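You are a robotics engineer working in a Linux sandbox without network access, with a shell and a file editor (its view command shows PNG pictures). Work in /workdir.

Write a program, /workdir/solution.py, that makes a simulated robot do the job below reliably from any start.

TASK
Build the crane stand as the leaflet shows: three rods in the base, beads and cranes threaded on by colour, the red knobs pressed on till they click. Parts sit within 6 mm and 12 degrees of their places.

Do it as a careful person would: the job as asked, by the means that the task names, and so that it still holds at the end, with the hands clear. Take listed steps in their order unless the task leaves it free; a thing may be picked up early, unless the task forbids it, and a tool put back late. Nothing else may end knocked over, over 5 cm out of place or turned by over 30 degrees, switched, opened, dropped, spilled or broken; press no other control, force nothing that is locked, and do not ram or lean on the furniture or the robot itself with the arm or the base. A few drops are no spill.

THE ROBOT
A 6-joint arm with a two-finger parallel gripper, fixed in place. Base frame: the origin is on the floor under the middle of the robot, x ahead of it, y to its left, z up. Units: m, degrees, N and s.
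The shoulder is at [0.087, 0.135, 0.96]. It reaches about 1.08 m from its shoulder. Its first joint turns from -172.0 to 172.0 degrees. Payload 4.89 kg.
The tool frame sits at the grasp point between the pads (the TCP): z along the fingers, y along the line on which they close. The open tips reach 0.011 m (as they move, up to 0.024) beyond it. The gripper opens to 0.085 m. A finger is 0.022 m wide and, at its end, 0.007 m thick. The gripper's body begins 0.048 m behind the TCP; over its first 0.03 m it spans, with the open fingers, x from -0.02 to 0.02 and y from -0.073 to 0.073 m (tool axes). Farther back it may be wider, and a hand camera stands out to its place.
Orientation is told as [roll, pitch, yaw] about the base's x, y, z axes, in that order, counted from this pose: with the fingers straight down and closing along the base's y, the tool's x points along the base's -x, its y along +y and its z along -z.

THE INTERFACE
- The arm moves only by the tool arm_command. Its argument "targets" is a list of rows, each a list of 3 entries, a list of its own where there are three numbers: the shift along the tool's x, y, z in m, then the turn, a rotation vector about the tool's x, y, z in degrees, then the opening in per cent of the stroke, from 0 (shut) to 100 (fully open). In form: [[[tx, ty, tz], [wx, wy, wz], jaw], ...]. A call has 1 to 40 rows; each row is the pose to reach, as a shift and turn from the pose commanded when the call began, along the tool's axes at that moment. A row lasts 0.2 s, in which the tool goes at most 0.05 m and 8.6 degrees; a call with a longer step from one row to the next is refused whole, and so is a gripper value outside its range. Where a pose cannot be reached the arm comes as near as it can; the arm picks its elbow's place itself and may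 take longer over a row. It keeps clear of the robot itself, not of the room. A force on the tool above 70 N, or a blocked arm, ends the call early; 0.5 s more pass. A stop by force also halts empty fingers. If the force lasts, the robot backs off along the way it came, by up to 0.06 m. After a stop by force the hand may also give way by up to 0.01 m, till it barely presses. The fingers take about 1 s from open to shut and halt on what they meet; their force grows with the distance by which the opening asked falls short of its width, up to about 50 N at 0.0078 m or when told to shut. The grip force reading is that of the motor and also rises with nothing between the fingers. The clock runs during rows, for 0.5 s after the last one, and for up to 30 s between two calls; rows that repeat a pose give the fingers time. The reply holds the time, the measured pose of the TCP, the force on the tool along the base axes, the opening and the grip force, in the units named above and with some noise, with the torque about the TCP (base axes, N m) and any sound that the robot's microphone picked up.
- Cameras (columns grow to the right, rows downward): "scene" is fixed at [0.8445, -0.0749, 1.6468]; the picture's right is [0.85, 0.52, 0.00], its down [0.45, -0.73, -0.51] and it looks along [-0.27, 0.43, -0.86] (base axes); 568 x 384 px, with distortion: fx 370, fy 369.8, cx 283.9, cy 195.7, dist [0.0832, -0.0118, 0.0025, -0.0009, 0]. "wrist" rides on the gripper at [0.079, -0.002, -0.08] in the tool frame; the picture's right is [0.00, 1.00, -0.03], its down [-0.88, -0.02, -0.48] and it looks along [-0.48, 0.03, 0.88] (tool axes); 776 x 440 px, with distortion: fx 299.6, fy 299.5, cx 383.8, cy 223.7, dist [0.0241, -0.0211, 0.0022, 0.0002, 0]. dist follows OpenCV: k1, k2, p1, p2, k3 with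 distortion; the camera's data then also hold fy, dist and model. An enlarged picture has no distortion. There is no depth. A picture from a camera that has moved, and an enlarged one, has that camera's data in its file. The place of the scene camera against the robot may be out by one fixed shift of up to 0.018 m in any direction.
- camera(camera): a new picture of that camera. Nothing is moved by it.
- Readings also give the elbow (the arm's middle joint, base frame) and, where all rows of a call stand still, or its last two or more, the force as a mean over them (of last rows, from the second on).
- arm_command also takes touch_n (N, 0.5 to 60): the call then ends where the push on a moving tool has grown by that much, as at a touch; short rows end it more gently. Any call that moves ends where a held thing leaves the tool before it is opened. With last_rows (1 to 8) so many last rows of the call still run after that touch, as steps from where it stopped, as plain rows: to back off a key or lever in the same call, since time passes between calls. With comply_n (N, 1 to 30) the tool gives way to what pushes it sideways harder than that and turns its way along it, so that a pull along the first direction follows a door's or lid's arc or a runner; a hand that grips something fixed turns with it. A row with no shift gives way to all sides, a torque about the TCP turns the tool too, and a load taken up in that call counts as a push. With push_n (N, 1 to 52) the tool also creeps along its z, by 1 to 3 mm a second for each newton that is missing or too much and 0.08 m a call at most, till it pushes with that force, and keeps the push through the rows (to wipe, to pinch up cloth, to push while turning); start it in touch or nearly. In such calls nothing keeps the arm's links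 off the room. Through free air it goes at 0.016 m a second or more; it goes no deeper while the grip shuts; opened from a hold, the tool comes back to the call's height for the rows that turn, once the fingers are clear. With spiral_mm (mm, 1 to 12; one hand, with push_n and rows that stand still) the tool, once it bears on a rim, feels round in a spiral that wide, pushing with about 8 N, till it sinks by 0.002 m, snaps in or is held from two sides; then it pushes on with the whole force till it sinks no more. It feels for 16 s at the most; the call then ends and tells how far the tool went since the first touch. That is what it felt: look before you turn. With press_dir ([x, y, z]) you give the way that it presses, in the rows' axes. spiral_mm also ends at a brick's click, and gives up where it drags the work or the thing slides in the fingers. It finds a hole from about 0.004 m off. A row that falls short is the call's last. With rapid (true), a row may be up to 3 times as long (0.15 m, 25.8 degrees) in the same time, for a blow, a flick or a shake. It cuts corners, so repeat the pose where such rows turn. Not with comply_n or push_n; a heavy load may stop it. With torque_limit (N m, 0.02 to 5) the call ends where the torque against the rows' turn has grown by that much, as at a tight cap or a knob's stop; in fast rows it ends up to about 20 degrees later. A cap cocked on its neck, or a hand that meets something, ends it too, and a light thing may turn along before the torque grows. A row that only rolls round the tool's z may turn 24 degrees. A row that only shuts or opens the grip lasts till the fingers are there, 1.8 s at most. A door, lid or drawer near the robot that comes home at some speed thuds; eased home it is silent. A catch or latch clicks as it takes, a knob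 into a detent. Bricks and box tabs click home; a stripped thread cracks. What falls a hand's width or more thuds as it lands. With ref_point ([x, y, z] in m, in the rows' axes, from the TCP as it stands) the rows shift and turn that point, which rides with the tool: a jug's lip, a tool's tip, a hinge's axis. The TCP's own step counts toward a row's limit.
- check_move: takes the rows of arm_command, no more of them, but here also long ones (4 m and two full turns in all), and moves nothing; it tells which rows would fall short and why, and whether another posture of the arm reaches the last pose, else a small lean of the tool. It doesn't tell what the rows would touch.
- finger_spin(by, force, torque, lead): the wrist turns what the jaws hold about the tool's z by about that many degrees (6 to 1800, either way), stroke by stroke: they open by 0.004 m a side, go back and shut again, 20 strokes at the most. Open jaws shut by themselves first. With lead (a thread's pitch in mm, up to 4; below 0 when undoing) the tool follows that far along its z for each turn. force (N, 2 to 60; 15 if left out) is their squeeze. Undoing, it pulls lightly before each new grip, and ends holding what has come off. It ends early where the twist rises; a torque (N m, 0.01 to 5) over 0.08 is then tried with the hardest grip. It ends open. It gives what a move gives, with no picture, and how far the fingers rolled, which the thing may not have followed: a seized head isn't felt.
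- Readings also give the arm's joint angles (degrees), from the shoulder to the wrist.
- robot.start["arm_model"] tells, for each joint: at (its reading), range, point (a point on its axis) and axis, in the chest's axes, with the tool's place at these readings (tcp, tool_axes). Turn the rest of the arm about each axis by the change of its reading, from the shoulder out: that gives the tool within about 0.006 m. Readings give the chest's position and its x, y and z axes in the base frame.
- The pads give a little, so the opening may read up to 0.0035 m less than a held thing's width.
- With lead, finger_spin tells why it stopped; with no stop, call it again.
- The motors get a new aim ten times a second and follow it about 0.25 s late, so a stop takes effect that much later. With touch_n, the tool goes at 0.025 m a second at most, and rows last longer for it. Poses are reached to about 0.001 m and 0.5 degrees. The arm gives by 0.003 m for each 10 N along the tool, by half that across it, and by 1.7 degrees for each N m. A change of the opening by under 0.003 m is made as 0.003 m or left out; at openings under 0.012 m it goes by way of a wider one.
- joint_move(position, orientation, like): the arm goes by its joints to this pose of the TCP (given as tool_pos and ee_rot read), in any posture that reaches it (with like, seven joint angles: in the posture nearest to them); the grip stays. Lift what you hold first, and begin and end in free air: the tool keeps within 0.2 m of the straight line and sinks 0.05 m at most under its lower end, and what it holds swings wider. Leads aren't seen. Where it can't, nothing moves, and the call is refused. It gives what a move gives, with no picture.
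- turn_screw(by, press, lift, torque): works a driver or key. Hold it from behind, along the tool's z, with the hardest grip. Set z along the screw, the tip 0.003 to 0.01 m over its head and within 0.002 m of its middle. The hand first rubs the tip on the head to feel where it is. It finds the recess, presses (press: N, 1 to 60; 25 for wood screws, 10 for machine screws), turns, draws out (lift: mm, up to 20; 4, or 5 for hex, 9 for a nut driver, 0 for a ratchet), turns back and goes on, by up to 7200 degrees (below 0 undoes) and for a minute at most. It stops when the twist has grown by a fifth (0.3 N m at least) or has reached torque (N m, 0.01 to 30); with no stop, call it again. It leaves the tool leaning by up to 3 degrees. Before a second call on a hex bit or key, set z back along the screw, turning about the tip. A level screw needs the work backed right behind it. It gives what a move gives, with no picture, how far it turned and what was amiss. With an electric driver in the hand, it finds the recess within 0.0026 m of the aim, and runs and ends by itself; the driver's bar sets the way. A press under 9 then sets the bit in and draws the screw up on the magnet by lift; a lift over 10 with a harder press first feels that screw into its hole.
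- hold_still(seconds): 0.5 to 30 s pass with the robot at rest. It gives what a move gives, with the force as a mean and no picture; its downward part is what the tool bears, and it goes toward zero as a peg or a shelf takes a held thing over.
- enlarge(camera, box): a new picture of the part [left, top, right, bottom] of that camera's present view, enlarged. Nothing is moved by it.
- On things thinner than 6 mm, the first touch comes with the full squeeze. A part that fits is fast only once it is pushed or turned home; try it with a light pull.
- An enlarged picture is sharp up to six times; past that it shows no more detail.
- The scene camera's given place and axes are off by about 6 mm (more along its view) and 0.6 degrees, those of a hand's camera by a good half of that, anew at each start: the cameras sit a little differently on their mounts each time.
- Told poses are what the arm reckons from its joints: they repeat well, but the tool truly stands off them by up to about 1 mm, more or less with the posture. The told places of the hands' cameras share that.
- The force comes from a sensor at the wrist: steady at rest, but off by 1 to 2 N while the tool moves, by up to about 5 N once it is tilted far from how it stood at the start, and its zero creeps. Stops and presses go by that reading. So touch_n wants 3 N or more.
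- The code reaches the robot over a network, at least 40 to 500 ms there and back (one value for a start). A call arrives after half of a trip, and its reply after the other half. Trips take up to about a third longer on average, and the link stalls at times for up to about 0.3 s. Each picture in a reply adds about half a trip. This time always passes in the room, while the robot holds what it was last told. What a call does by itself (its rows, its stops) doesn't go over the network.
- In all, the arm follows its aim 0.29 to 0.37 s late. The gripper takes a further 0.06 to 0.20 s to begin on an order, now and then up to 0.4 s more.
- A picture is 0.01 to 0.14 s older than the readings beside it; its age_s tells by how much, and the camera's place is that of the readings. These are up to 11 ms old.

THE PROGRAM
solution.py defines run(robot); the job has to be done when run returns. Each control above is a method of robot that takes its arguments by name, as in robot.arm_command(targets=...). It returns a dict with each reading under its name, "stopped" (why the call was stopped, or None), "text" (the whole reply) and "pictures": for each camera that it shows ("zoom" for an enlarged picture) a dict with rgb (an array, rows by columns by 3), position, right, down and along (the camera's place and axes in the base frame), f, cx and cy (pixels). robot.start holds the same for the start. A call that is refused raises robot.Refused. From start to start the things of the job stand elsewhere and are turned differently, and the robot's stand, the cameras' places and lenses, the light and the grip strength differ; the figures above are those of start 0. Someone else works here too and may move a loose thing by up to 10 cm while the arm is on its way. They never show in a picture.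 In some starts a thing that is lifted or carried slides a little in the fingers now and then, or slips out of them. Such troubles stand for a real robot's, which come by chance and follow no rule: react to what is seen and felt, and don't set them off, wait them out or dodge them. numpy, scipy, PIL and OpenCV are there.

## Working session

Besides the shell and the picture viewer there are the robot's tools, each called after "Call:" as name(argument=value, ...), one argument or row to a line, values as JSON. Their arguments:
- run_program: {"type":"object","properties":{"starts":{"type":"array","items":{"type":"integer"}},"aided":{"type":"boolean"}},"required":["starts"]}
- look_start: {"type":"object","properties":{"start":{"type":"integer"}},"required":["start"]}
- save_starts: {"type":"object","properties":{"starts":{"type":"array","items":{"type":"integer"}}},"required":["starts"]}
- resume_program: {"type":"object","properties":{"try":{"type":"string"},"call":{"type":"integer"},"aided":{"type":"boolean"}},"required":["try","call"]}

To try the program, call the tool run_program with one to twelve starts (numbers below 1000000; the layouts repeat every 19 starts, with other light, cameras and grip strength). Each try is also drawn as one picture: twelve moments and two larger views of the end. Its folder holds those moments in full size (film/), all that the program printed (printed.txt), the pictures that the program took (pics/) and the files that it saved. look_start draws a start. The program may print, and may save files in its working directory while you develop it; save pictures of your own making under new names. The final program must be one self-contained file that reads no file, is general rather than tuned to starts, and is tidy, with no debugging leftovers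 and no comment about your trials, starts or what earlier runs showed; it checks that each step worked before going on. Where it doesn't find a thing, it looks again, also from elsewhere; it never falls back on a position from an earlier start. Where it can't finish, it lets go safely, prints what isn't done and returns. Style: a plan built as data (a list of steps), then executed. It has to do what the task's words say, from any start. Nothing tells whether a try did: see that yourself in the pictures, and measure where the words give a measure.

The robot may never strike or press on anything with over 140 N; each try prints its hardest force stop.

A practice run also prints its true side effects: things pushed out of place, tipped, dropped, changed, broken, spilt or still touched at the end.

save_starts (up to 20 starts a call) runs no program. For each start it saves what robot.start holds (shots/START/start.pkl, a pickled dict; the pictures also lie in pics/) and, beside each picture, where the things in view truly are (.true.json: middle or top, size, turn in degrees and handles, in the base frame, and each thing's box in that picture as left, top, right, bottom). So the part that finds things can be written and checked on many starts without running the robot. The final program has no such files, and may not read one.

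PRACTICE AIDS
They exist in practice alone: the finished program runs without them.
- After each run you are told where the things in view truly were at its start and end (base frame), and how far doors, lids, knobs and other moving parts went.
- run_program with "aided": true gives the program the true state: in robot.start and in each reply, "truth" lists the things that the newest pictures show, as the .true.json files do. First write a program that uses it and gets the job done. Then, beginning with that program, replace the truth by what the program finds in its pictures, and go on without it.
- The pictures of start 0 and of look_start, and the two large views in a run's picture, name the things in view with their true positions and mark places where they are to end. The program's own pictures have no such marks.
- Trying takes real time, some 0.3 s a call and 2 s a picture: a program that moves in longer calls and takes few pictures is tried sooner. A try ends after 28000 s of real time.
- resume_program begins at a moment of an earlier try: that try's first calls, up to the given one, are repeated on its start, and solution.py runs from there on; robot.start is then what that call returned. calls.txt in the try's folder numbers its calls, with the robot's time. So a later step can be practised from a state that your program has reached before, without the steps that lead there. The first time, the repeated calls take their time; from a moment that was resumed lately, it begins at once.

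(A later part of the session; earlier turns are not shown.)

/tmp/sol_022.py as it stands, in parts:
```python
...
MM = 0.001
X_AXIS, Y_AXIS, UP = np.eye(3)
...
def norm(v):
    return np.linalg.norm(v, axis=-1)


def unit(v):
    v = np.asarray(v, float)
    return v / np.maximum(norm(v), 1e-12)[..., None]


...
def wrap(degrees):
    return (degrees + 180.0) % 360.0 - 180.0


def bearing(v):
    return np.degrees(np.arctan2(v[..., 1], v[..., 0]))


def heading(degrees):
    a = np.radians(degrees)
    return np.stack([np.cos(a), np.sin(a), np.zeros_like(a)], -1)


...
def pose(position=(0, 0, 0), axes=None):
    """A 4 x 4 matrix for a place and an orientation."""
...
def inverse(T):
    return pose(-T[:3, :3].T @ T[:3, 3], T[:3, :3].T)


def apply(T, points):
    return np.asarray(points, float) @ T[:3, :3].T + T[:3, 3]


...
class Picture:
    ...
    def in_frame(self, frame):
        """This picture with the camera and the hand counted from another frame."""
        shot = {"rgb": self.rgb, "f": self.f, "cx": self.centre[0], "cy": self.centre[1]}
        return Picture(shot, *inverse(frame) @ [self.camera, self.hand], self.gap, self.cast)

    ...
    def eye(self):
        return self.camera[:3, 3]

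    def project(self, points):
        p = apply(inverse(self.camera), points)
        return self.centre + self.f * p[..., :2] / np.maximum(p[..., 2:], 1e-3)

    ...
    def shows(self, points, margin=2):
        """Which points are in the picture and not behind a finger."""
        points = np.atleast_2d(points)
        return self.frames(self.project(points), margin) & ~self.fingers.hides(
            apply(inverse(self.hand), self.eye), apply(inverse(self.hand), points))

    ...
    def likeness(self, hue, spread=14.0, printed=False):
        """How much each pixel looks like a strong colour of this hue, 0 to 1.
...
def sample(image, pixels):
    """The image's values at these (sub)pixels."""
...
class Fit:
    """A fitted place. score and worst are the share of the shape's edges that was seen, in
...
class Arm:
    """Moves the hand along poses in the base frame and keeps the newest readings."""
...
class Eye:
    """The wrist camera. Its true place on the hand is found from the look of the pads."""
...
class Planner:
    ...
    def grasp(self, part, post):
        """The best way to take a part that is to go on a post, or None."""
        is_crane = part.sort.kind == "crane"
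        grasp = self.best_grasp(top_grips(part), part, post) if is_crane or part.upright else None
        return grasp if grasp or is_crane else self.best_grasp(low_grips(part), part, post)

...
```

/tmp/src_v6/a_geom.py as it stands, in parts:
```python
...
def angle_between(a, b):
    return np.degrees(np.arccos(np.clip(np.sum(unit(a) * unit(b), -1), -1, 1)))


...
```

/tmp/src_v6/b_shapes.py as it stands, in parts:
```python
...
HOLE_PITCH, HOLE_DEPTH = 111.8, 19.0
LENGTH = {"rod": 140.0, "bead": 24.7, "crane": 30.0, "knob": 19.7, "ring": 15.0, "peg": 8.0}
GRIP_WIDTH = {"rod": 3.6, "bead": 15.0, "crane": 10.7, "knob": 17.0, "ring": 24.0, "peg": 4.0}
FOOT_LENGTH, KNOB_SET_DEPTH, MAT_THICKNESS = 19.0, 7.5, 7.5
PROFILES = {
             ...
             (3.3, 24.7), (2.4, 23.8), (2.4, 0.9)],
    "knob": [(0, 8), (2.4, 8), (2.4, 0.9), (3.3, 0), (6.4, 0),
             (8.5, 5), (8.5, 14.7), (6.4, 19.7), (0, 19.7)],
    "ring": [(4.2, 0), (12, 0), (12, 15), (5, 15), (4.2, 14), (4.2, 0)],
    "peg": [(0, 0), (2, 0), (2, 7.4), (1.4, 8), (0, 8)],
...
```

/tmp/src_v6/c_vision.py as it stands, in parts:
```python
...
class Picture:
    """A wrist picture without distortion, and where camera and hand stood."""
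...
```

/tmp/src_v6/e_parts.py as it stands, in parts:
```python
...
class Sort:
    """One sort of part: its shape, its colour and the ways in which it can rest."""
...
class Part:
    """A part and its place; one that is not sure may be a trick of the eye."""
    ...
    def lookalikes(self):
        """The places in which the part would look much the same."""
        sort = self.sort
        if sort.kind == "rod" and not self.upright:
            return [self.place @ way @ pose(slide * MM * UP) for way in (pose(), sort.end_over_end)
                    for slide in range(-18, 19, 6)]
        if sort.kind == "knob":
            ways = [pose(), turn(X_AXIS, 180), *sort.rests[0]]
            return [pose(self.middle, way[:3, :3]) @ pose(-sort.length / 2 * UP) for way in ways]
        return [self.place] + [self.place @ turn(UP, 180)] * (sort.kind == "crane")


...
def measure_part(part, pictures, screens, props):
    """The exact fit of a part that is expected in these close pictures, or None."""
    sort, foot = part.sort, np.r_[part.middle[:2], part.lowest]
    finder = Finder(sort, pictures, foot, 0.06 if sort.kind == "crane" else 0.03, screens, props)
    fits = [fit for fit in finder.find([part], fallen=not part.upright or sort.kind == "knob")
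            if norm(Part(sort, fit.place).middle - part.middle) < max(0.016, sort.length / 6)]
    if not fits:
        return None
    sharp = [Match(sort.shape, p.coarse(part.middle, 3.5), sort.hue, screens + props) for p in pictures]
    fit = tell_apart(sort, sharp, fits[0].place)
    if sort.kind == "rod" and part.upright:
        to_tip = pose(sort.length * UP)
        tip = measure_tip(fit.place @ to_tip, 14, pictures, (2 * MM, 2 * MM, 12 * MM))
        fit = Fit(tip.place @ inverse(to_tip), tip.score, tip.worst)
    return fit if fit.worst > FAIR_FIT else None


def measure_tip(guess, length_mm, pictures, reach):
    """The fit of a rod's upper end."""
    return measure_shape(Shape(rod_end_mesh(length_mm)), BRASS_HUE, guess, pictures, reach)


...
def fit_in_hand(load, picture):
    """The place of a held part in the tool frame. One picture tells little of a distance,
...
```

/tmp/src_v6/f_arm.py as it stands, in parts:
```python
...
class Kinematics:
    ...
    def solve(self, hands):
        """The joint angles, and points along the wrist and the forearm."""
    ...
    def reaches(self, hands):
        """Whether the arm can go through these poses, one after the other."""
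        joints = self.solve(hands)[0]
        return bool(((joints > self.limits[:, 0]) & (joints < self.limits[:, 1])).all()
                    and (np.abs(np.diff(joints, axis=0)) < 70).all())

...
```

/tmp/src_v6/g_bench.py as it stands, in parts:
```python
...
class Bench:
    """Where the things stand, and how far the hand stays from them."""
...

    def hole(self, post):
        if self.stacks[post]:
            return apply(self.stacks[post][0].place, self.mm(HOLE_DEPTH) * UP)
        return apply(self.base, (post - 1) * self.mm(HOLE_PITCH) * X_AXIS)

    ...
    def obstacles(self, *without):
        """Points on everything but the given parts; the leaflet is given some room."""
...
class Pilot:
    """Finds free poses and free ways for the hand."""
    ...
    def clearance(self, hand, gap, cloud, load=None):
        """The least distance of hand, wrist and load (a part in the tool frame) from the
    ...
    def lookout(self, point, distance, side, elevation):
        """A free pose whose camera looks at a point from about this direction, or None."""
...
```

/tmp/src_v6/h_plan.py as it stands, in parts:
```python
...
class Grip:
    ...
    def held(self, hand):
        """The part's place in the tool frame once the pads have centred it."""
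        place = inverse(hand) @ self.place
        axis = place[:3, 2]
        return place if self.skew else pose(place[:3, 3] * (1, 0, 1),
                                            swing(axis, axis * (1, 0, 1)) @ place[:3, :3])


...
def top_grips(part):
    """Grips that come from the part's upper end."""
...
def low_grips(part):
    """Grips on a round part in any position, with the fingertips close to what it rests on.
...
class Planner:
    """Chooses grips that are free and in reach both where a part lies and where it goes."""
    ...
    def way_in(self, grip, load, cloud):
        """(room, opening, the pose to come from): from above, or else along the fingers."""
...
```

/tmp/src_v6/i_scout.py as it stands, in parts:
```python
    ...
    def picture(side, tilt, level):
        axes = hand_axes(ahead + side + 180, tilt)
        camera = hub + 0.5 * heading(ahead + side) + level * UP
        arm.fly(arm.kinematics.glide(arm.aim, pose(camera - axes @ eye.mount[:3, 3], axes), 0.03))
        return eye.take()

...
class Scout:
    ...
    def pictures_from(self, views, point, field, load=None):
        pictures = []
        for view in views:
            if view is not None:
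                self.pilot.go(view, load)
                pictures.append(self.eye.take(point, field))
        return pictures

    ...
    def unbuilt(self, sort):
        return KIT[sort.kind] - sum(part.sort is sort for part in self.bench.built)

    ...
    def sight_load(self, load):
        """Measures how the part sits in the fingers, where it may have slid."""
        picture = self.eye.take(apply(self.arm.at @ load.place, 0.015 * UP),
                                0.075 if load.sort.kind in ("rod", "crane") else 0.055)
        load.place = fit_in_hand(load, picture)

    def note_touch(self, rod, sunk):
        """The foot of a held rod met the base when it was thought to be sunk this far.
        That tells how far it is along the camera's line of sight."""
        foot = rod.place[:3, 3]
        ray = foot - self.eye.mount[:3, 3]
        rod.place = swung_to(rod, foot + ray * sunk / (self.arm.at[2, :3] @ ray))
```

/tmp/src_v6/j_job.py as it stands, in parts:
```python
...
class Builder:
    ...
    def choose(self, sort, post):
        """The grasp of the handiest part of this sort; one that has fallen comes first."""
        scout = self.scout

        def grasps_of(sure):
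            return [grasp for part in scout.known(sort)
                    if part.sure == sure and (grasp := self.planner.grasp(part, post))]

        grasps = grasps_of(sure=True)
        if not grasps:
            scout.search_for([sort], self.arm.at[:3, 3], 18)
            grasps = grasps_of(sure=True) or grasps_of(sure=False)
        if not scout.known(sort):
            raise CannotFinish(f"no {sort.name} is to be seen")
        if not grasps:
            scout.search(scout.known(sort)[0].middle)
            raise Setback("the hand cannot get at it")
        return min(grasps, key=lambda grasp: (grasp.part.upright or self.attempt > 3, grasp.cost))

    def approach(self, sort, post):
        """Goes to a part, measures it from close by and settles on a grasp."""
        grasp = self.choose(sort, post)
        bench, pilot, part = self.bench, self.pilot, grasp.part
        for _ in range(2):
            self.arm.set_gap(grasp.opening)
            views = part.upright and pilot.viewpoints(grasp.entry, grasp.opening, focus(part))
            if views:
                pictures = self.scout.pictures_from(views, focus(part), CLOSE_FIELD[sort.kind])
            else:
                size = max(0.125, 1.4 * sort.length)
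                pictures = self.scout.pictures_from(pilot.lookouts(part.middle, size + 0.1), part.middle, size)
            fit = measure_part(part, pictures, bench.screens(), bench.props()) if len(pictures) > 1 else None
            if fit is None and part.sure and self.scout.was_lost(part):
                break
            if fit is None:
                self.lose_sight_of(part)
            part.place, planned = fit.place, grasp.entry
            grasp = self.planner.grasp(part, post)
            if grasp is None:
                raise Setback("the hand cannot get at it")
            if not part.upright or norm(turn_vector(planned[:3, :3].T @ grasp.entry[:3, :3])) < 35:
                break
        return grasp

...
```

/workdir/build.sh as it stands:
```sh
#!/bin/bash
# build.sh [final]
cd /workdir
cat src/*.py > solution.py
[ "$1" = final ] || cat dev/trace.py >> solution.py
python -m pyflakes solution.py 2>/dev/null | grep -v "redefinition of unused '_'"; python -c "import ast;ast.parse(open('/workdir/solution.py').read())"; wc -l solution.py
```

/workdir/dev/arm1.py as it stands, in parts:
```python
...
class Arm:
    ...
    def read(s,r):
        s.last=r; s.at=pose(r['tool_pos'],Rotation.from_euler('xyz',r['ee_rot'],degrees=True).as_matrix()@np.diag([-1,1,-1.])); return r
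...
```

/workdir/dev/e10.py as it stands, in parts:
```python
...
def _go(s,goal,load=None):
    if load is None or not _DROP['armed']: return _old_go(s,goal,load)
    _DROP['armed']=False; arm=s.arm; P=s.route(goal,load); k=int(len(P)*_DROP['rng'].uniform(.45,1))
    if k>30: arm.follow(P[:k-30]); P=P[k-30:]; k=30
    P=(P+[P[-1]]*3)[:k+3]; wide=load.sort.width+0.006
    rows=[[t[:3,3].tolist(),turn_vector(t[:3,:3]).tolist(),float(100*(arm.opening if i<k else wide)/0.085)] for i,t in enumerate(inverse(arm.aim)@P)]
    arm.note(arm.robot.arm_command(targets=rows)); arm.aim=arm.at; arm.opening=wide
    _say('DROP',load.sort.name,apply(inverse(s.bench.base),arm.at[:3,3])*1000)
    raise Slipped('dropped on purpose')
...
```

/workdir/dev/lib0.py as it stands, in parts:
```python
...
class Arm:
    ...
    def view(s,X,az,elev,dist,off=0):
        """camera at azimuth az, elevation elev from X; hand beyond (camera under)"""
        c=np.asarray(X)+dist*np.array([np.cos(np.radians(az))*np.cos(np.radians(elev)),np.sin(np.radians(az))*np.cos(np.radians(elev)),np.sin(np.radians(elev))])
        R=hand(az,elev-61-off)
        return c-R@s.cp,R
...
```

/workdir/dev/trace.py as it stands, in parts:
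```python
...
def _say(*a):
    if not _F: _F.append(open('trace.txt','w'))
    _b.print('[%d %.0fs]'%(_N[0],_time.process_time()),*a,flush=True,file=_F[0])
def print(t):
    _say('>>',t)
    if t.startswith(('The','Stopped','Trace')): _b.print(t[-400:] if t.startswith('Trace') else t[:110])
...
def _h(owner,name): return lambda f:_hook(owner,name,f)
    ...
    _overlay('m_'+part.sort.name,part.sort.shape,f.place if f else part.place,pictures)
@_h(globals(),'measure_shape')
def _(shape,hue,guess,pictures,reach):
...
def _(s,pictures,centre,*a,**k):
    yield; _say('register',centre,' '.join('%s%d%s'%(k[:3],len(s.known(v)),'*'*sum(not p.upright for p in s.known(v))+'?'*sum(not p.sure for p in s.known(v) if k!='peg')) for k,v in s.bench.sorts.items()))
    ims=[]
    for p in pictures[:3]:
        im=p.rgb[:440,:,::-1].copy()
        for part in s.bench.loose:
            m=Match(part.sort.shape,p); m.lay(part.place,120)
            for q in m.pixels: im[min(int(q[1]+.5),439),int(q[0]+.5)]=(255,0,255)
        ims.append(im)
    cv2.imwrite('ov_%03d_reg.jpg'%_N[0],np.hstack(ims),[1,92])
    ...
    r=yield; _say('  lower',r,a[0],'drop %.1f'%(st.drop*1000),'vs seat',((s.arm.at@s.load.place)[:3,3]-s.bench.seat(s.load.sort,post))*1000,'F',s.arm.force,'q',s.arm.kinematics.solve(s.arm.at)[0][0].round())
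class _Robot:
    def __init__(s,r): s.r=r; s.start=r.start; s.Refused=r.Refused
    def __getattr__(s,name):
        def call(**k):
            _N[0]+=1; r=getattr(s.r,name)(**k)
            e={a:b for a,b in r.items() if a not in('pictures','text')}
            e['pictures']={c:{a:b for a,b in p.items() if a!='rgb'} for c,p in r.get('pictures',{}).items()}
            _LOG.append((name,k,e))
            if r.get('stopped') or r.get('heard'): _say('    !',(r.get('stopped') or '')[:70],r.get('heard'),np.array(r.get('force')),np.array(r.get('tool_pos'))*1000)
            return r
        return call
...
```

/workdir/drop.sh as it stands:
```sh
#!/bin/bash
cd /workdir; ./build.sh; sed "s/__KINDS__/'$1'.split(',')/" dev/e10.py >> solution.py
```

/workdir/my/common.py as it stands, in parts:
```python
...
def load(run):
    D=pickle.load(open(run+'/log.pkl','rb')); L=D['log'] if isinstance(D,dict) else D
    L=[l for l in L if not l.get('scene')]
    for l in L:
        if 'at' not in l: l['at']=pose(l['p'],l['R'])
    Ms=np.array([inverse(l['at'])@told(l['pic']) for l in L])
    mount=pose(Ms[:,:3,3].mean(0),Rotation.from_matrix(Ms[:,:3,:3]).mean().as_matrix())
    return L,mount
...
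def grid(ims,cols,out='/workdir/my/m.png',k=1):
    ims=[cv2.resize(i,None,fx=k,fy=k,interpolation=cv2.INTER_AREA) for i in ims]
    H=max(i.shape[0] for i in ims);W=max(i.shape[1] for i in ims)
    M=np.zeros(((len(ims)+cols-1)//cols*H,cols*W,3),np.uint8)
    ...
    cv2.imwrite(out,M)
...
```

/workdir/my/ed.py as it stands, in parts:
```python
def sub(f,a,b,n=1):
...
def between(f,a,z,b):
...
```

```bash
cd /workdir/my && export OMP_NUM_THREADS=1 && cat > e.py <<'E'
from ed import *
sub('b_shapes.py','"knob": 19.7,','"knob": 18.6,')
sub('b_shapes.py','19.0, 7.5, 7.5','19.0, 6.4, 7.5')
between('b_shapes.py','    "knob": [(0, 8)','    "ring": [(4.2','    "knob": [(0, 0), (6.2, 0), (8.45, 4.5), (8.45, 14.1), (6.2, 18.6), (0, 18.6)],\n')
between('e_parts.py','        if sort.kind == "knob":\n            ways','        return [self.place] + [','''        if sort.kind == "knob":
            ways = [pose(), *np.split(sort.rests[0], 2)[0]]
            return [pose(self.middle, way[:3, :3]) @ pose(-sort.length / 2 * UP) for way in ways]
''')
sub('e_parts.py','def measure_tip(guess','''def find_bore(knob, picture):
    """Turns a knob end over end if the end in view calls for it; False if no end is in view."""
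    facing = unit(picture.eye - knob.middle) @ knob.place[:3, 2]
    face = knob.place @ pose((facing > 0) * knob.sort.length * UP)
    bore, rim = (apply(face, radius * MM * heading(np.arange(0.0, 360, 20))) for radius in (1.4, 4.8))
    red = sample(picture.likeness(knob.sort.hue, printed=True), picture.project(rim))
    if abs(facing) < 0.58 or (red * picture.shows(rim)).mean() < 0.6:
        return False
    bore, rim = (sample(picture.smooth[..., 0], picture.project(ring)) for ring in (bore, rim))
    if (np.percentile(bore, 20) < 0.75 * np.median(rim)) == (facing > 0):
        knob.place = knob.place @ knob.sort.end_over_end
    return True


def measure_tip(guess''')
sub('i_scout.py','''        load.place = fit_in_hand(load, picture)
''','''        load.place = fit_in_hand(load, picture)
        if load.sort.kind == "knob":
            find_bore(load, picture.in_frame(picture.hand))

    def sight_bore(self, knob, pictures):
        """Learns which end of a knob is bored: from these pictures, else from a look at an end."""
        side = wrap(2 * (bearing(knob.place[:3, 2]) - bearing(self.arm.kinematics.hub - knob.middle))) / 2
        ends = (picture for end in (0, 180) for picture in self.pictures_from(
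            [self.pilot.lookout(knob.middle, 0.22, side + end, 42)], knob.middle, 0.125))
        return any(find_bore(knob, picture) for picture in itertools.chain(pictures, ends))
''')
sub('j_job.py','''            part.place, planned = fit.place, grasp.entry
''','''            part.place, planned = fit.place, grasp.entry
            if sort.kind == "knob":
                self.scout.sight_bore(part, pictures)
''')
sub('e_parts.py','''        fit = Fit(tip.place @ inverse(to_tip), tip.score, tip.worst)
''','''        fit = Fit(tip.place @ inverse(to_tip), tip.score, tip.worst)
    if sort.kind == "knob" and fit.place[:3, 2] @ part.place[:3, 2] < -0.5:
        fit.place = fit.place @ sort.end_over_end
''')
sub('j_job.py','(grasp.part.upright or self.attempt > 3, grasp.cost))','(self.attempt > 3 or not self.bench.has_strayed(grasp.part), grasp.cost))')
sub('g_bench.py','''    def hole(self, post):''','''    def has_strayed(self, part):
        """Whether a part has fallen over, or stands where it would get built in."""
        return not part.upright or norm(apply(self.base, self.base_skin) - part.middle).min() < 0.045

    def hole(self, post):''')
sub('dev/trace.py','''class _Robot:''','''_STATES={}
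def _dump(s):
    B=s.bench; f=lambda ps:[(p.sort.name,p.place,p.sure) for p in ps]
    _STATES[_N[0]]=(B.base,B.scale,B.leaflet,f(B.loose),[f(x) for x in B.stacks],B.clearings,B.extent,s.pilot.eye.mount,s.arm.aim,s.arm.gap)
    _pickle.dump(_STATES,open('states.pkl','wb'))
@_h(Builder,'choose')
def _(s,*a):
    _dump(s); yield
@_h(Scout,'register')
def _(s,*a,**k):
    yield; _dump(s)
class _Robot:''')
sub('dev/trace.py',"""for k,v in s.bench.sorts.items()))""","""for k,v in s.bench.sorts.items() if s.unbuilt(v) and k not in('peg','ring')))""")
sub('dev/trace.py',"""@_h(globals(),'measure_shape')""","""@_h(globals(),'find_bore')
def _(k,p):
    o=k.place; r=yield
    if not k.upright or o is not k.place: _say('    bore',r,'FLIP'*(o is not k.place))
@_h(globals(),'measure_shape')""")
E
python e.py; cat >> common.py <<'E'

def restore(run,call=10**9):
    """pilot in the state that a traced run had at (or last before) a call"""
    d=glob.glob('/workdir/runs/'+run)[0]; S=pickle.load(open(d+'/states.pkl','rb')); st=pickle.load(open(d+'/calls.pkl','rb'))[0]
    base,scale,leaflet,loose,stacks,clear,extent,mount,aim,gap=S[max(k for k in S if k<=call)]
    class R: start=st
    arm=Arm(R); eye=Eye(R,arm); eye.mount=mount; arm.aim=arm.at=aim; arm.gap=gap; B=Bench(base,scale,leaflet)
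    f=lambda ps:[Part(B.sorts[n],p,s) for n,p,s in ps]
    B.loose,B.stacks,B.clearings,B.extent=f(loose),[f(x) for x in stacks],clear,extent
    return Pilot(arm,eye,B)
E
cd /workdir; python - <<'E'
s=open('/tmp/sol_022.py').read(); t=open('dev/trace.py').read()
open('/tmp/sol_022b.py','w').write(s.replace('class _Robot:',t[t.index('_STATES={}'):t.index('class _Robot:')]+'class _Robot:'))
E
python my/replay.py 022_start1002 456 /tmp/sol_022b.py; cp /tmp/rp/states.pkl runs/022_start1002/; tail -2 /tmp/rp/trace.txt | cut -c1-100
```

```text
[455 131s] register [0.66 0.44 0.75] rod0 bea0 kno1 rin3 peg7 red0 ora0 yel0 gre0 blu0 pur0
[455 131s] >> put the knob (right): the hand cannot get at it
```

View /workdir/runs/022_start1002/ov_455_reg.jpg

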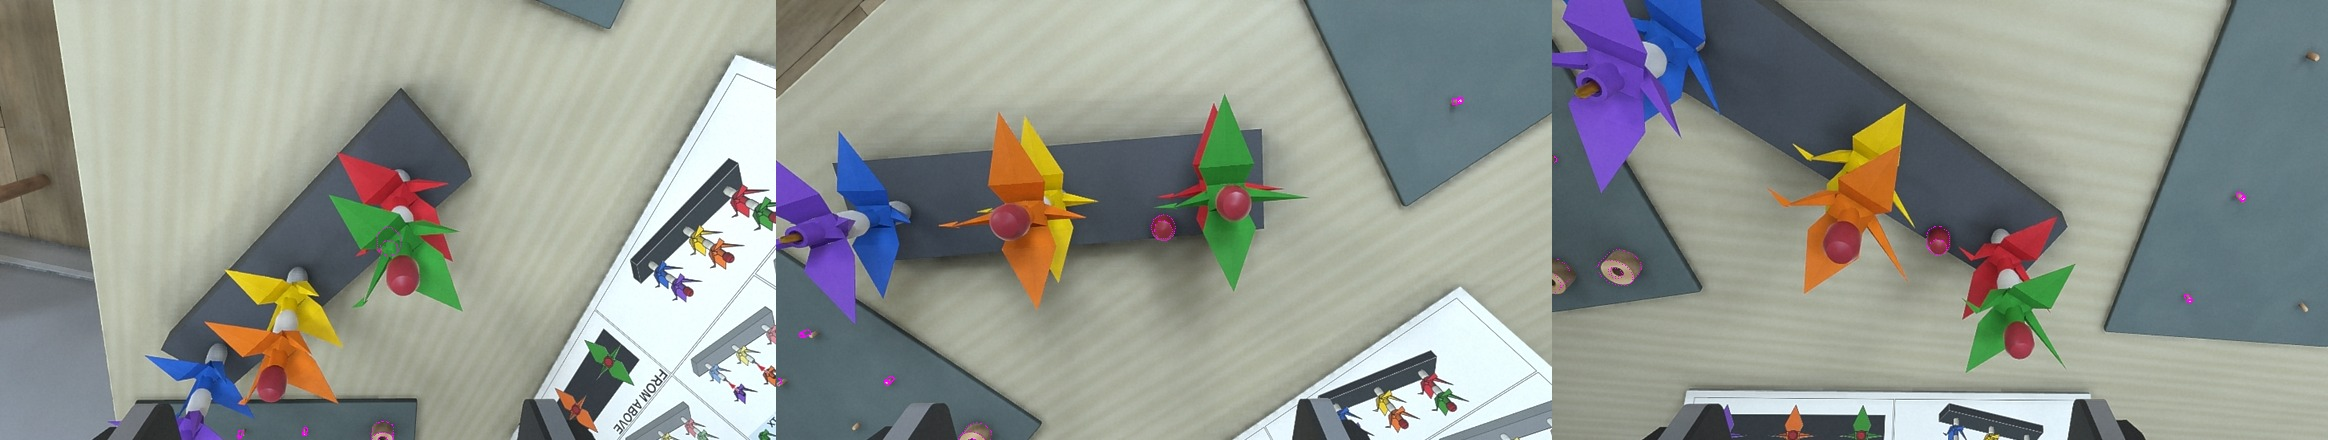

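```bash
cd /workdir/my && export OMP_NUM_THREADS=1 && cat > t5.py <<'E'
from common import *
pilot=restore('022_start1002'); B=pilot.bench; pl=Planner(pilot)
p=[p for p in B.loose if p.sort.kind=='knob'][0]; print(apply(inverse(B.base),p.middle)*1000, apply(inverse(B.base)@B.leaflet,B.sheet.vertices)*1000, apply(inverse(B.base),pilot.kinematics.hub))
cloud=B.obstacles(p); cloud=cloud[cloud[:,2]>p.lowest+.0025]; rows=[]
for g in itertools.chain(top_grips(p),low_grips(p)):
    c=pilot.clearance(g.hand,p.sort.width+.005,cloud)
    if c>0.0005:
        h=inverse(B.base)@g.hand; r=pilot.kinematics.reaches(g.hand)
        rows.append((r,round(c*1000,1),round(angle_between(h[:3,2],-UP)*np.sign(h[2,0])),round(bearing(-h[:3,2])),r and round(pl.way_in(g,Part(p.sort,g.held(g.hand)),cloud)[0]*1000,1),pilot.kinematics.solve(g.hand)[0][0].round().tolist()))
for r in sorted(rows)[::-1][:14]: print(r)
print(len(rows))
E
python t5.py; python - <<'E'
import pickle
print(pickle.load(open('/workdir/shots/0/start.pkl','rb'))['arm_model']['range'])
E
sed -n '/def hand_axes/,/^def /p' ../src/a_geom.py
```

```text
[-73.85  25.92   8.96] [[-321.15   99.61  -24.1 ]
 [-409.97  225.71  237.87]
 [  30.74  334.26  -17.73]
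 [ -58.08  460.36  244.23]] [ 0.18 -0.68  0.19]
(False, np.float64(1.4), 70, 74, False, [20.0, 89.0, 0.0, 21.0, 72.0, 7.0])
(False, np.float64(0.9), 70, 89, False, [23.0, 89.0, 0.0, 20.0, 83.0, 3.0])
2
[[-170.0, 170.0], [-95.0, 112.0], [0.0, 0.0], [2.0, 164.0], [-66.0, 273.0], [-170.0, 170.0], [-175.0, 175.0]]
def hand_axes(camera_side, tilt=0.0):
    """Fingers down, camera toward a bearing; a positive tilt lifts the camera."""
    return (turn(UP, camera_side) @ turn(X_AXIS, 180) @ turn(Y_AXIS, tilt))[:3, :3]
```

```bash
cd /workdir && sed -i 's/uniform(.45,1)/uniform(.05,1)/' dev/e10.py && ./drop.sh rod,bead1,bead2,knob && cat > sum.sh <<'E'
#!/bin/bash
for d in runs/$1_*; do echo "== $d"; grep -E '>>|DROP|set down|SLID|FLIP' $d/trace.txt | grep -v 'on purpose' | sed -E 's/ +/ /g; s/\.[0-9]+//g' | cut -c1-${2:-110} | awk '{k=$0; sub(/^\[[0-9]+ [0-9]+s\]/,"",k); if(k==p){n++}else{if(n)print "   x"n+1; n=0; print}; p=k}'; done
E
chmod +x sum.sh; cd my; export OMP_NUM_THREADS=1; cat > t_knob3.py <<'E'
from common import *
for n,c,sc,P,pl in pickle.load(open('/tmp/knobs.pkl','rb')):
    P=[Picture(*a) for a in P]; k=Part(Sort('knob',sc),pl); f=measure_part(k,P,[],[]); k.place=f.place
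    r=[find_bore(k,p) for p in P]
    if not k.upright or not all(r) or f.score<.85: print(n,c,'%.2f'%f.score,r,angle_between(k.place[:3,2],UP).round())
E
python t_knob3.py
```

```text
2370 solution.py
022_start1007 531 0.90 [False, False, False] 88.0
022_start1007 616 0.69 [True, True] 180.0
022_start1007 631 0.86 [False, False, False] 88.0
022_start13 432 0.88 [False, False, False] 91.0
022_start13 461 0.84 [True, True] 0.0
022_start13 485 0.82 [True, True] 0.0
022_start14 420 0.84 [True, True] 0.0
```

Call:
run_program(
  starts=[1007,0,1,2,3,4],
  aided=true,
)

```text
start 1007: the program ran to its end; ended at 348 s after 146 calls; force stops 0; side effects: none; picture: runs/023_start1007/film.png
truly, at the start (base frame, m): slate crane base middle [0.603, 0.394, 0.754], turned -49.0 degrees; brass rod middle [0.834, 0.298, 0.822], turned -14.0 degrees; white paper bead middle [0.732, 0.181, 0.761], turned -123.0 degrees; small red crane middle [0.49, 0.753, 0.764], turned -126.0 degrees; white paper bead middle [0.725, 0.106, 0.761], turned 120.0 degrees; small purple crane middle [0.431, 0.646, 0.772], turned 47.0 degrees; brass rod middle [0.88, 0.265, 0.822], turned 66.0 degrees; white paper bead middle [0.799, 0.14, 0.761], turned -20.0 degrees; small yellow crane middle [0.362, 0.571, 0.772], turned 47.0 degrees; white paper bead middle [0.785, 0.221, 0.761], turned 8.0 degrees; small orange crane middle [0.292, 0.496, 0.772], turned 47.0 degrees; brass rod middle [0.93, 0.249, 0.822], turned 76.0 degrees; white paper bead middle [0.815, 0.105, 0.761], turned -147.0 degrees; small blue crane middle [0.274, 0.652, 0.772], turned 47.0 degrees; white paper bead middle [0.898, 0.152, 0.761], turned -79.0 degrees; small green crane middle [0.204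, 0.577, 0.772], turned 47.0 degrees
truly, at the end (base frame, m): slate crane base middle [0.603, 0.394, 0.754], turned -49.0 degrees; brass rod middle [0.525, 0.483, 0.822], turned 1.0 degrees; white paper bead middle [0.732, 0.181, 0.761], turned -123.0 degrees; small red crane middle [0.49, 0.753, 0.764], turned -126.0 degrees; white paper bead middle [0.725, 0.106, 0.761], turned 120.0 degrees; small purple crane middle [0.431, 0.646, 0.772], turned 47.0 degrees; brass rod middle [0.789, 0.531, 0.743], turned -132.0 degrees; white paper bead middle [0.799, 0.14, 0.761], turned -20.0 degrees; white paper bead middle [0.785, 0.221, 0.761], turned 8.0 degrees; small orange crane middle [0.292, 0.496, 0.772], turned 47.0 degrees; brass rod middle [0.603, 0.394, 0.822], turned 91.0 degrees; white paper bead middle [0.815, 0.105, 0.761], turned -147.0 degrees; white paper bead middle [0.898, 0.152, 0.761], turned -79.0 degrees; red end knob middle [0.68, 0.138, 0.758], turned -146.0 degrees; red end knob middle [0.775, 0.28, 0.758], turned 174.0 degrees; red end knob middle [0.842, 0.121, 0.758], turned 155.0 degrees
Stopped: gave up on: put the rod (right). Not done: put the rod (right); put the bead (left); put the bead (mi

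start 0: the program ran to its end; ended at 1381 s after 579 calls; force stops 0; side effects: none; picture: runs/023_start0/film.png
truly, at the start (base frame, m): slate crane base middle [0.603, 0.394, 0.754], turned -49.0 degrees; brass rod middle [0.834, 0.298, 0.822], turned -14.0 degrees; white paper bead middle [0.732, 0.181, 0.761], turned -123.0 degrees; small red crane middle [0.491, 0.753, 0.764], turned -126.0 degrees; white paper bead middle [0.725, 0.106, 0.761], turned 120.0 degrees; small purple crane middle [0.431, 0.646, 0.772], turned 47.0 degrees; brass rod middle [0.88, 0.265, 0.822], turned 66.0 degrees; white paper bead middle [0.799, 0.14, 0.761], turned -20.0 degrees; small yellow crane middle [0.362, 0.571, 0.772], turned 47.0 degrees; white paper bead middle [0.785, 0.221, 0.761], turned 8.0 degrees; small orange crane middle [0.292, 0.496, 0.772], turned 47.0 degrees; brass rod middle [0.93, 0.249, 0.822], turned 76.0 degrees; white paper bead middle [0.815, 0.105, 0.761], turned -147.0 degrees; small blue crane middle [0.274, 0.652, 0.772], turned 47.0 degrees; white paper bead middle [0.898, 0.152, 0.761], turned -79.0 degrees; small green crane middle [0.204, 0.577, 0.772], turned 47.0 degrees
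truly, at the end (base frame, m): slate crane base middle [0.603, 0.394, 0.754], turned -49.0 degrees; white paper bead middle [0.602, 0.394, 0.839], turned -134.0 degrees; small red crane middle [0.524, 0.483, 0.818], turned -49.0 degrees; white paper bead middle [0.68, 0.306, 0.839], turned 117.0 degrees; small purple crane middle [0.526, 0.483, 0.876], turned -50.0 degrees; white paper bead middle [0.603, 0.394, 0.781], turned 57.0 degrees; small yellow crane middle [0.603, 0.394, 0.818], turned -49.0 degrees; white paper bead middle [0.525, 0.483, 0.839], turned -6.0 degrees; small orange crane middle [0.603, 0.395, 0.876], turned -49.0 degrees; white paper bead middle [0.68, 0.306, 0.781], turned -153.0 degrees; small blue crane middle [0.68, 0.306, 0.818], turned -49.0 degrees; white paper bead middle [0.525, 0.484, 0.781], turned -32.0 degrees; small green crane middle [0.681, 0.306, 0.876], turned -49.0 degrees; red end knob middle [0.68, 0.306, 0.896], turned -138.0 degrees; red end knob middle [0.525, 0.483, 0.896], turned -34.0 degrees; red end knob middle [0.603, 0.394, 0.896], turned 171.0 degrees
The crane stand is built.

start 1: the program ran to its end; ended at 1105 s after 394 calls; force stops 0; side effects: crane bead10 was dropped, not set down; picture: runs/023_start1/film.png
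truly, at the start (base frame, m): slate crane base middle [0.569, 0.378, 0.748], turned 129.0 degrees; brass rod middle [0.796, 0.257, 0.814], turned -78.0 degrees; white paper bead middle [0.693, 0.158, 0.754], turned -28.0 degrees; small red crane middle [0.411, 0.729, 0.766], turned 39.0 degrees; white paper bead middle [0.732, 0.095, 0.754], turned 114.0 degrees; small blue crane middle [0.333, 0.667, 0.766], turned 39.0 degrees; brass rod middle [0.811, 0.234, 0.814], turned 96.0 degrees; white paper bead middle [0.746, -0.002, 0.754], turned -127.0 degrees; small yellow crane middle [0.407, 0.575, 0.766], turned 39.0 degrees; white paper bead middle [0.764, 0.188, 0.754], turned 160.0 degrees; small orange crane middle [0.329, 0.512, 0.766], turned 39.0 degrees; brass rod middle [0.875, 0.177, 0.814], turned -148.0 degrees; white paper bead middle [0.626, 0.066, 0.754], turned 83.0 degrees; small green crane middle [0.255, 0.604, 0.766], turned 39.0 degrees; white paper bead middle [0.795, 0.081, 0.754], turned 90.0 degrees; small purple crane middle [0.485, 0.637, 0.766], turned 39.0 degrees
truly, at the end (base frame, m): slate crane base middle [0.569, 0.378, 0.748], turned 129.0 degrees; brass rod middle [0.641, 0.287, 0.814], turned -79.0 degrees; white paper bead middle [0.569, 0.378, 0.831], turned -57.0 degrees; small red crane middle [0.497, 0.468, 0.811], turned -52.0 degrees; white paper bead middle [0.576, 0.34, 0.774], turned 113.0 degrees; small blue crane middle [0.333, 0.667, 0.766], turned 39.0 degrees; brass rod middle [0.569, 0.378, 0.814], turned 139.0 degrees; white paper bead middle [0.497, 0.468, 0.774], turned -84.0 degrees; small yellow crane middle [0.569, 0.378, 0.811], turned -52.0 degrees; white paper bead middle [0.641, 0.287, 0.774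], turned -108.0 degrees; small orange crane middle [0.329, 0.512, 0.766], turned 39.0 degrees; brass rod middle [0.497, 0.468, 0.814], turned -106.0 degrees; white paper bead middle [0.497, 0.468, 0.831], turned 98.0 degrees; small green crane middle [0.642, 0.287, 0.811], turned -52.0 degrees; white paper bead middle [0.569, 0.377, 0.774], turned 126.0 degrees; small purple crane middle [0.485, 0.637, 0.766], turned 39.0 degrees
Stopped: gave up on: put the bead (right). Not done: put the bead (right); straighten the cranes; put the blue

start 2: the program ran to its end; ended at 1202 s after 552 calls; force stops 0; side effects: none; picture: runs/023_start2/film.png
truly, at the start (base frame, m): slate crane base middle [0.595, 0.422, 0.762], turned 63.0 degrees; brass rod middle [0.848, 0.279, 0.825], turned -81.0 degrees; white paper bead middle [0.698, 0.135, 0.768], turned 47.0 degrees; small red crane middle [0.42, 0.721, 0.779], turned 44.0 degrees; white paper bead middle [0.779, 0.302, 0.761], turned -150.0 degrees; small purple crane middle [0.497, 0.64, 0.779], turned 44.0 degrees; brass rod middle [0.877, 0.215, 0.825], turned -51.0 degrees; white paper bead middle [0.763, 0.088, 0.768], turned -158.0 degrees; small yellow crane middle [0.428, 0.574, 0.779], turned 44.0 degrees; white paper bead middle [0.824, 0.143, 0.768], turned -85.0 degrees; small orange crane middle [0.359, 0.509, 0.779], turned 44.0 degrees; brass rod middle [0.947, 0.18, 0.825], turned 164.0 degrees; white paper bead middle [0.778, 0.065, 0.768], turned 6.0 degrees; small blue crane middle [0.351, 0.655, 0.779], turned 44.0 degrees; white paper bead middle [0.711, 0.096, 0.768], turned 19.0 degrees; small green crane middle [0.187, 0.622, 0.772], turned 104.0 degrees
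truly, at the end (base frame, m): slate crane base middle [0.595, 0.422, 0.762], turned 63.0 degrees; white paper bead middle [0.545, 0.325, 0.787], turned 63.0 degrees; small red crane middle [0.646, 0.52, 0.822], turned -118.0 degrees; white paper bead middle [0.646, 0.52, 0.787], turned -42.0 degrees; small purple crane middle [0.647, 0.521, 0.876], turned -117.0 degrees; white paper bead middle [0.596, 0.423, 0.841], turned -97.0 degrees; small yellow crane middle [0.596, 0.422, 0.822], turned -117.0 degrees; white paper bead middle [0.596, 0.422, 0.787], turned -87.0 degrees; small orange crane middle [0.596, 0.423, 0.876], turned -118.0 degrees; white paper bead middle [0.545, 0.324, 0.841], turned -8.0 degrees; small blue crane middle [0.545, 0.324, 0.822], turned -117.0 degrees; white paper bead middle [0.647, 0.521, 0.841], turned 54.0 degrees; small green crane middle [0.545, 0.325, 0.876], turned -120.0 degrees; red end knob middle [0.596, 0.422, 0.895], turned -18.0 degrees; red end knob middle [0.647, 0.521, 0.896], turned 104.0 degrees; red end knob middle [0.545, 0.325, 0.895], turned -132.0 degrees
The crane stand is built.

start 3: the program ran to its end; ended at 1240 s after 572 calls; force stops 0; side effects: none; picture: runs/023_start3/film.png
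truly, at the start (base frame, m): slate crane base middle [0.595, 0.5, 0.748], turned -41.0 degrees; brass rod middle [0.852, 0.355, 0.813], turned 28.0 degrees; white paper bead middle [0.732, 0.285, 0.755], turned -152.0 degrees; small red crane middle [0.395, 0.801, 0.766], turned 35.0 degrees; white paper bead middle [0.76, 0.35, 0.747], turned -159.0 degrees; small blue crane middle [0.315, 0.745, 0.766], turned 35.0 degrees; brass rod middle [0.887, 0.307, 0.813], turned -81.0 degrees; white paper bead middle [0.807, 0.251, 0.755], turned 11.0 degrees; small yellow crane middle [0.382, 0.651, 0.766], turned 35.0 degrees; white paper bead middle [0.722, 0.222, 0.755], turned 116.0 degrees; small purple crane middle [0.461, 0.707, 0.766], turned 35.0 degrees; brass rod middle [0.961, 0.288, 0.813], turned 165.0 degrees; white paper bead middle [0.89, 0.154, 0.755], turned -33.0 degrees; small orange crane middle [0.261, 0.634, 0.766], turned 121.0 degrees; white paper bead middle [0.841, 0.237, 0.755], turned -22.0 degrees; small green crane middle [0.2, 0.677, 0.766], turned -61.0 degrees
truly, at the end (base frame, m): slate crane base middle [0.595, 0.5, 0.748], turned -41.0 degrees; white paper bead middle [0.596, 0.499, 0.829], turned -79.0 degrees; small red crane middle [0.51, 0.573, 0.81], turned -41.0 degrees; white paper bead middle [0.595, 0.5, 0.774], turned -134.0 degrees; small blue crane middle [0.51, 0.573, 0.865], turned -41.0 degrees; white paper bead middle [0.681, 0.425, 0.774], turned 65.0 degrees; small yellow crane middle [0.595, 0.5, 0.81], turned -42.0 degrees; white paper bead middle [0.51, 0.573, 0.829], turned 157.0 degrees; small purple crane middle [0.596, 0.499, 0.865], turned -41.0 degrees; white paper bead middle [0.51, 0.573, 0.774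], turned 29.0 degrees; small orange crane middle [0.681, 0.426, 0.81], turned -41.0 degrees; white paper bead middle [0.681, 0.426, 0.829], turned 154.0 degrees; small green crane middle [0.681, 0.426, 0.865], turned -41.0 degrees; red end knob middle [0.51, 0.573, 0.885], turned 123.0 degrees; red end knob middle [0.681, 0.426, 0.885], turned 1.0 degrees; red end knob middle [0.596, 0.5, 0.886], turned -158.0 degrees
The crane stand is built.

start 4: the program ran to its end; ended at 1298 s after 607 calls; force stops 0; side effects: none; picture: runs/023_start4/film.png
truly, at the start (base frame, m): slate crane base middle [0.24, 0.646, 0.764], turned 54.0 degrees; brass rod middle [0.524, 0.763, 0.83], turned -84.0 degrees; white paper bead middle [0.461, 0.56, 0.77], turned 24.0 degrees; small red crane middle [-0.086, 0.769, 0.782], turned 85.0 degrees; white paper bead middle [0.488, 0.674, 0.77], turned -41.0 degrees; small purple crane middle [0.03, 0.758, 0.782], turned 85.0 degrees; brass rod middle [0.578, 0.743, 0.83], turned -144.0 degrees; white paper bead middle [0.571, 0.596, 0.77], turned -154.0 degrees; small yellow crane middle [0.021, 0.659, 0.782], turned 85.0 degrees; white paper bead middle [0.544, 0.602, 0.77], turned 81.0 degrees; small blue crane middle [-0.096, 0.67, 0.782], turned 85.0 degrees; brass rod middle [0.63, 0.706, 0.83], turned -90.0 degrees; white paper bead middle [0.519, 0.536, 0.77], turned -148.0 degrees; small green crane middle [-0.192, 0.531, 0.776], turned 122.0 degrees; white paper bead middle [0.646, 0.59, 0.77], turned -26.0 degrees; small orange crane middle [0.011, 0.56, 0.782], turned 85.0 degrees
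truly, at the end (base frame, m): slate crane base middle [0.24, 0.646, 0.764], turned 54.0 degrees; white paper bead middle [0.173, 0.552, 0.79], turned 21.0 degrees; small red crane middle [0.174, 0.553, 0.827], turned 55.0 degrees; white paper bead middle [0.308, 0.74, 0.79], turned -49.0 degrees; small purple crane middle [0.174, 0.552, 0.883], turned 55.0 degrees; white paper bead middle [0.241, 0.646, 0.847], turned -153.0 degrees; small yellow crane middle [0.241, 0.647, 0.826], turned 54.0 degrees; white paper bead middle [0.307, 0.74, 0.847], turned 19.0 degrees; small blue crane middle [0.241, 0.646, 0.883], turned 55.0 degrees; white paper bead middle [0.174, 0.553, 0.847], turned -142.0 degrees; small green crane middle [0.308, 0.739, 0.827], turned 59.0 degrees; white paper bead middle [0.24, 0.647, 0.79], turned 12.0 degrees; small orange crane middle [0.307, 0.74, 0.883], turned 55.0 degrees; red end knob middle [0.173, 0.553, 0.904], turned 165.0 degrees; red end knob middle [0.308, 0.74, 0.903], turned 63.0 degrees; red end knob middle [0.241, 0.646, 0.903], turned -56.0 degrees
The crane stand is built.
```

```bash
cd /workdir && ./sum.sh 023
```

```text
== runs/023_start0
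[57 37s] DROP rod [185 80 177]
[102 66s] load SLID rod 0 [ -0 0 -19] [0 0 0. ]
[138 73s] DROP bead [169 -75 118]
[295 118s] DROP bead [158. 2 183]
[351 247s] >> put the bead (right): it slipped out of the fingers
[494 279s] DROP knob [ 29 -68 177]
[579 293s] >> The crane stand is built.
== runs/023_start1
[37 38s] DROP rod [128 35 173]
[158 78s] DROP bead [155 4 180]
[181 131s] set down bead [398 350 740] lean 96 height -1
[181 131s] >> put the bead (right): it had to be set down for a better grip
[294 166s] DROP bead [ 35 -1 180]
[309 182s] >> put the bead (middle): it is not seen in its place
[314 197s] >> put the bead (middle): the hand cannot get at it
[340 229s] >> put the bead (right): the hand cannot get at it
   x10
[393 398s] >> Stopped: gave up on: put the bead (right). Not done: put the bead (right); straighten the cranes
== runs/023_start1007
[57 37s] DROP rod [ 86 35 168]
[91 60s] >> put the rod (right): the hand cannot get at it
   x10
[145 97s] >> Stopped: gave up on: put the rod (right). Not done: put the rod (right); put the bead (left); put
== runs/023_start2
[57 32s] DROP rod [ 3 39 155]
[72 44s] >> put the rod (middle): it is not seen in its place
[126 55s] DROP bead [-79 82 144]
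[305 95s] DROP bead [154 120 141]
[473 126s] >> put the knob (right): it is not where it was seen
[483 129s] DROP knob [123 37 173]
[509 138s] bore True FLIP
[552 146s] >> The crane stand is built.
== runs/023_start3
[37 39s] DROP rod [ 9 26 164 ]
[62 55s] load SLID rod 0 [-0 1 0] [ 1 0 -0. ]
[160 73s] >> put the bead (right): it is not where it was seen
[170 76s] DROP bead [152 7 176]
[307 110s] DROP bead [152 7 175]
[424 137s] DROP knob [ 361 -185 62]
[508 157s] >> put the knob (right): it slipped out of the fingers
[528 202s] set down knob [373 474 743] lean 90 height 1
[528 202s] >> put the knob (right): it had to be set down for a better grip
[572 211s] >> The crane stand is built.
== runs/023_start4
[77 43s] DROP rod [137 -32 161]
[92 50s] >> put the rod (right): it is not seen in its place
[108 60s] set down rod [345 495 754] lean 90 height 1
[108 60s] >> put the rod (right): it had to be set down for a better grip
[127 77s] load SLID rod 0 [ 5 -1 -0] [-0 -2 0. ]
[173 91s] >> put the bead (middle): it is not where it was seen
[183 94s] DROP bead [ 24 -35 177 ]
[324 135s] DROP bead [ 22 -32 178 ]
[351 178s] >> put the bead (middle): it is not seen in its place
[400 227s] set down bead [344 496 758] lean 91 height 0
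[400 227s] >> put the bead (right): it had to be set down for a better grip
[416 238s] load SLID bead 0 [-0 0. 4] [-0. -0 0. ]
[562 259s] DROP knob [ 121 -226 107. ]
[607 270s] >> The crane stand is built.
```

```bash
cd /workdir/my && python -c "
from common import *
grid([cv2.imread(sorted(glob.glob('/workdir/runs/023_start%d/ov_*reg*'%n))[-1]) for n in (1007,1)],1,k=.75)"
```

```text
(no output)
```

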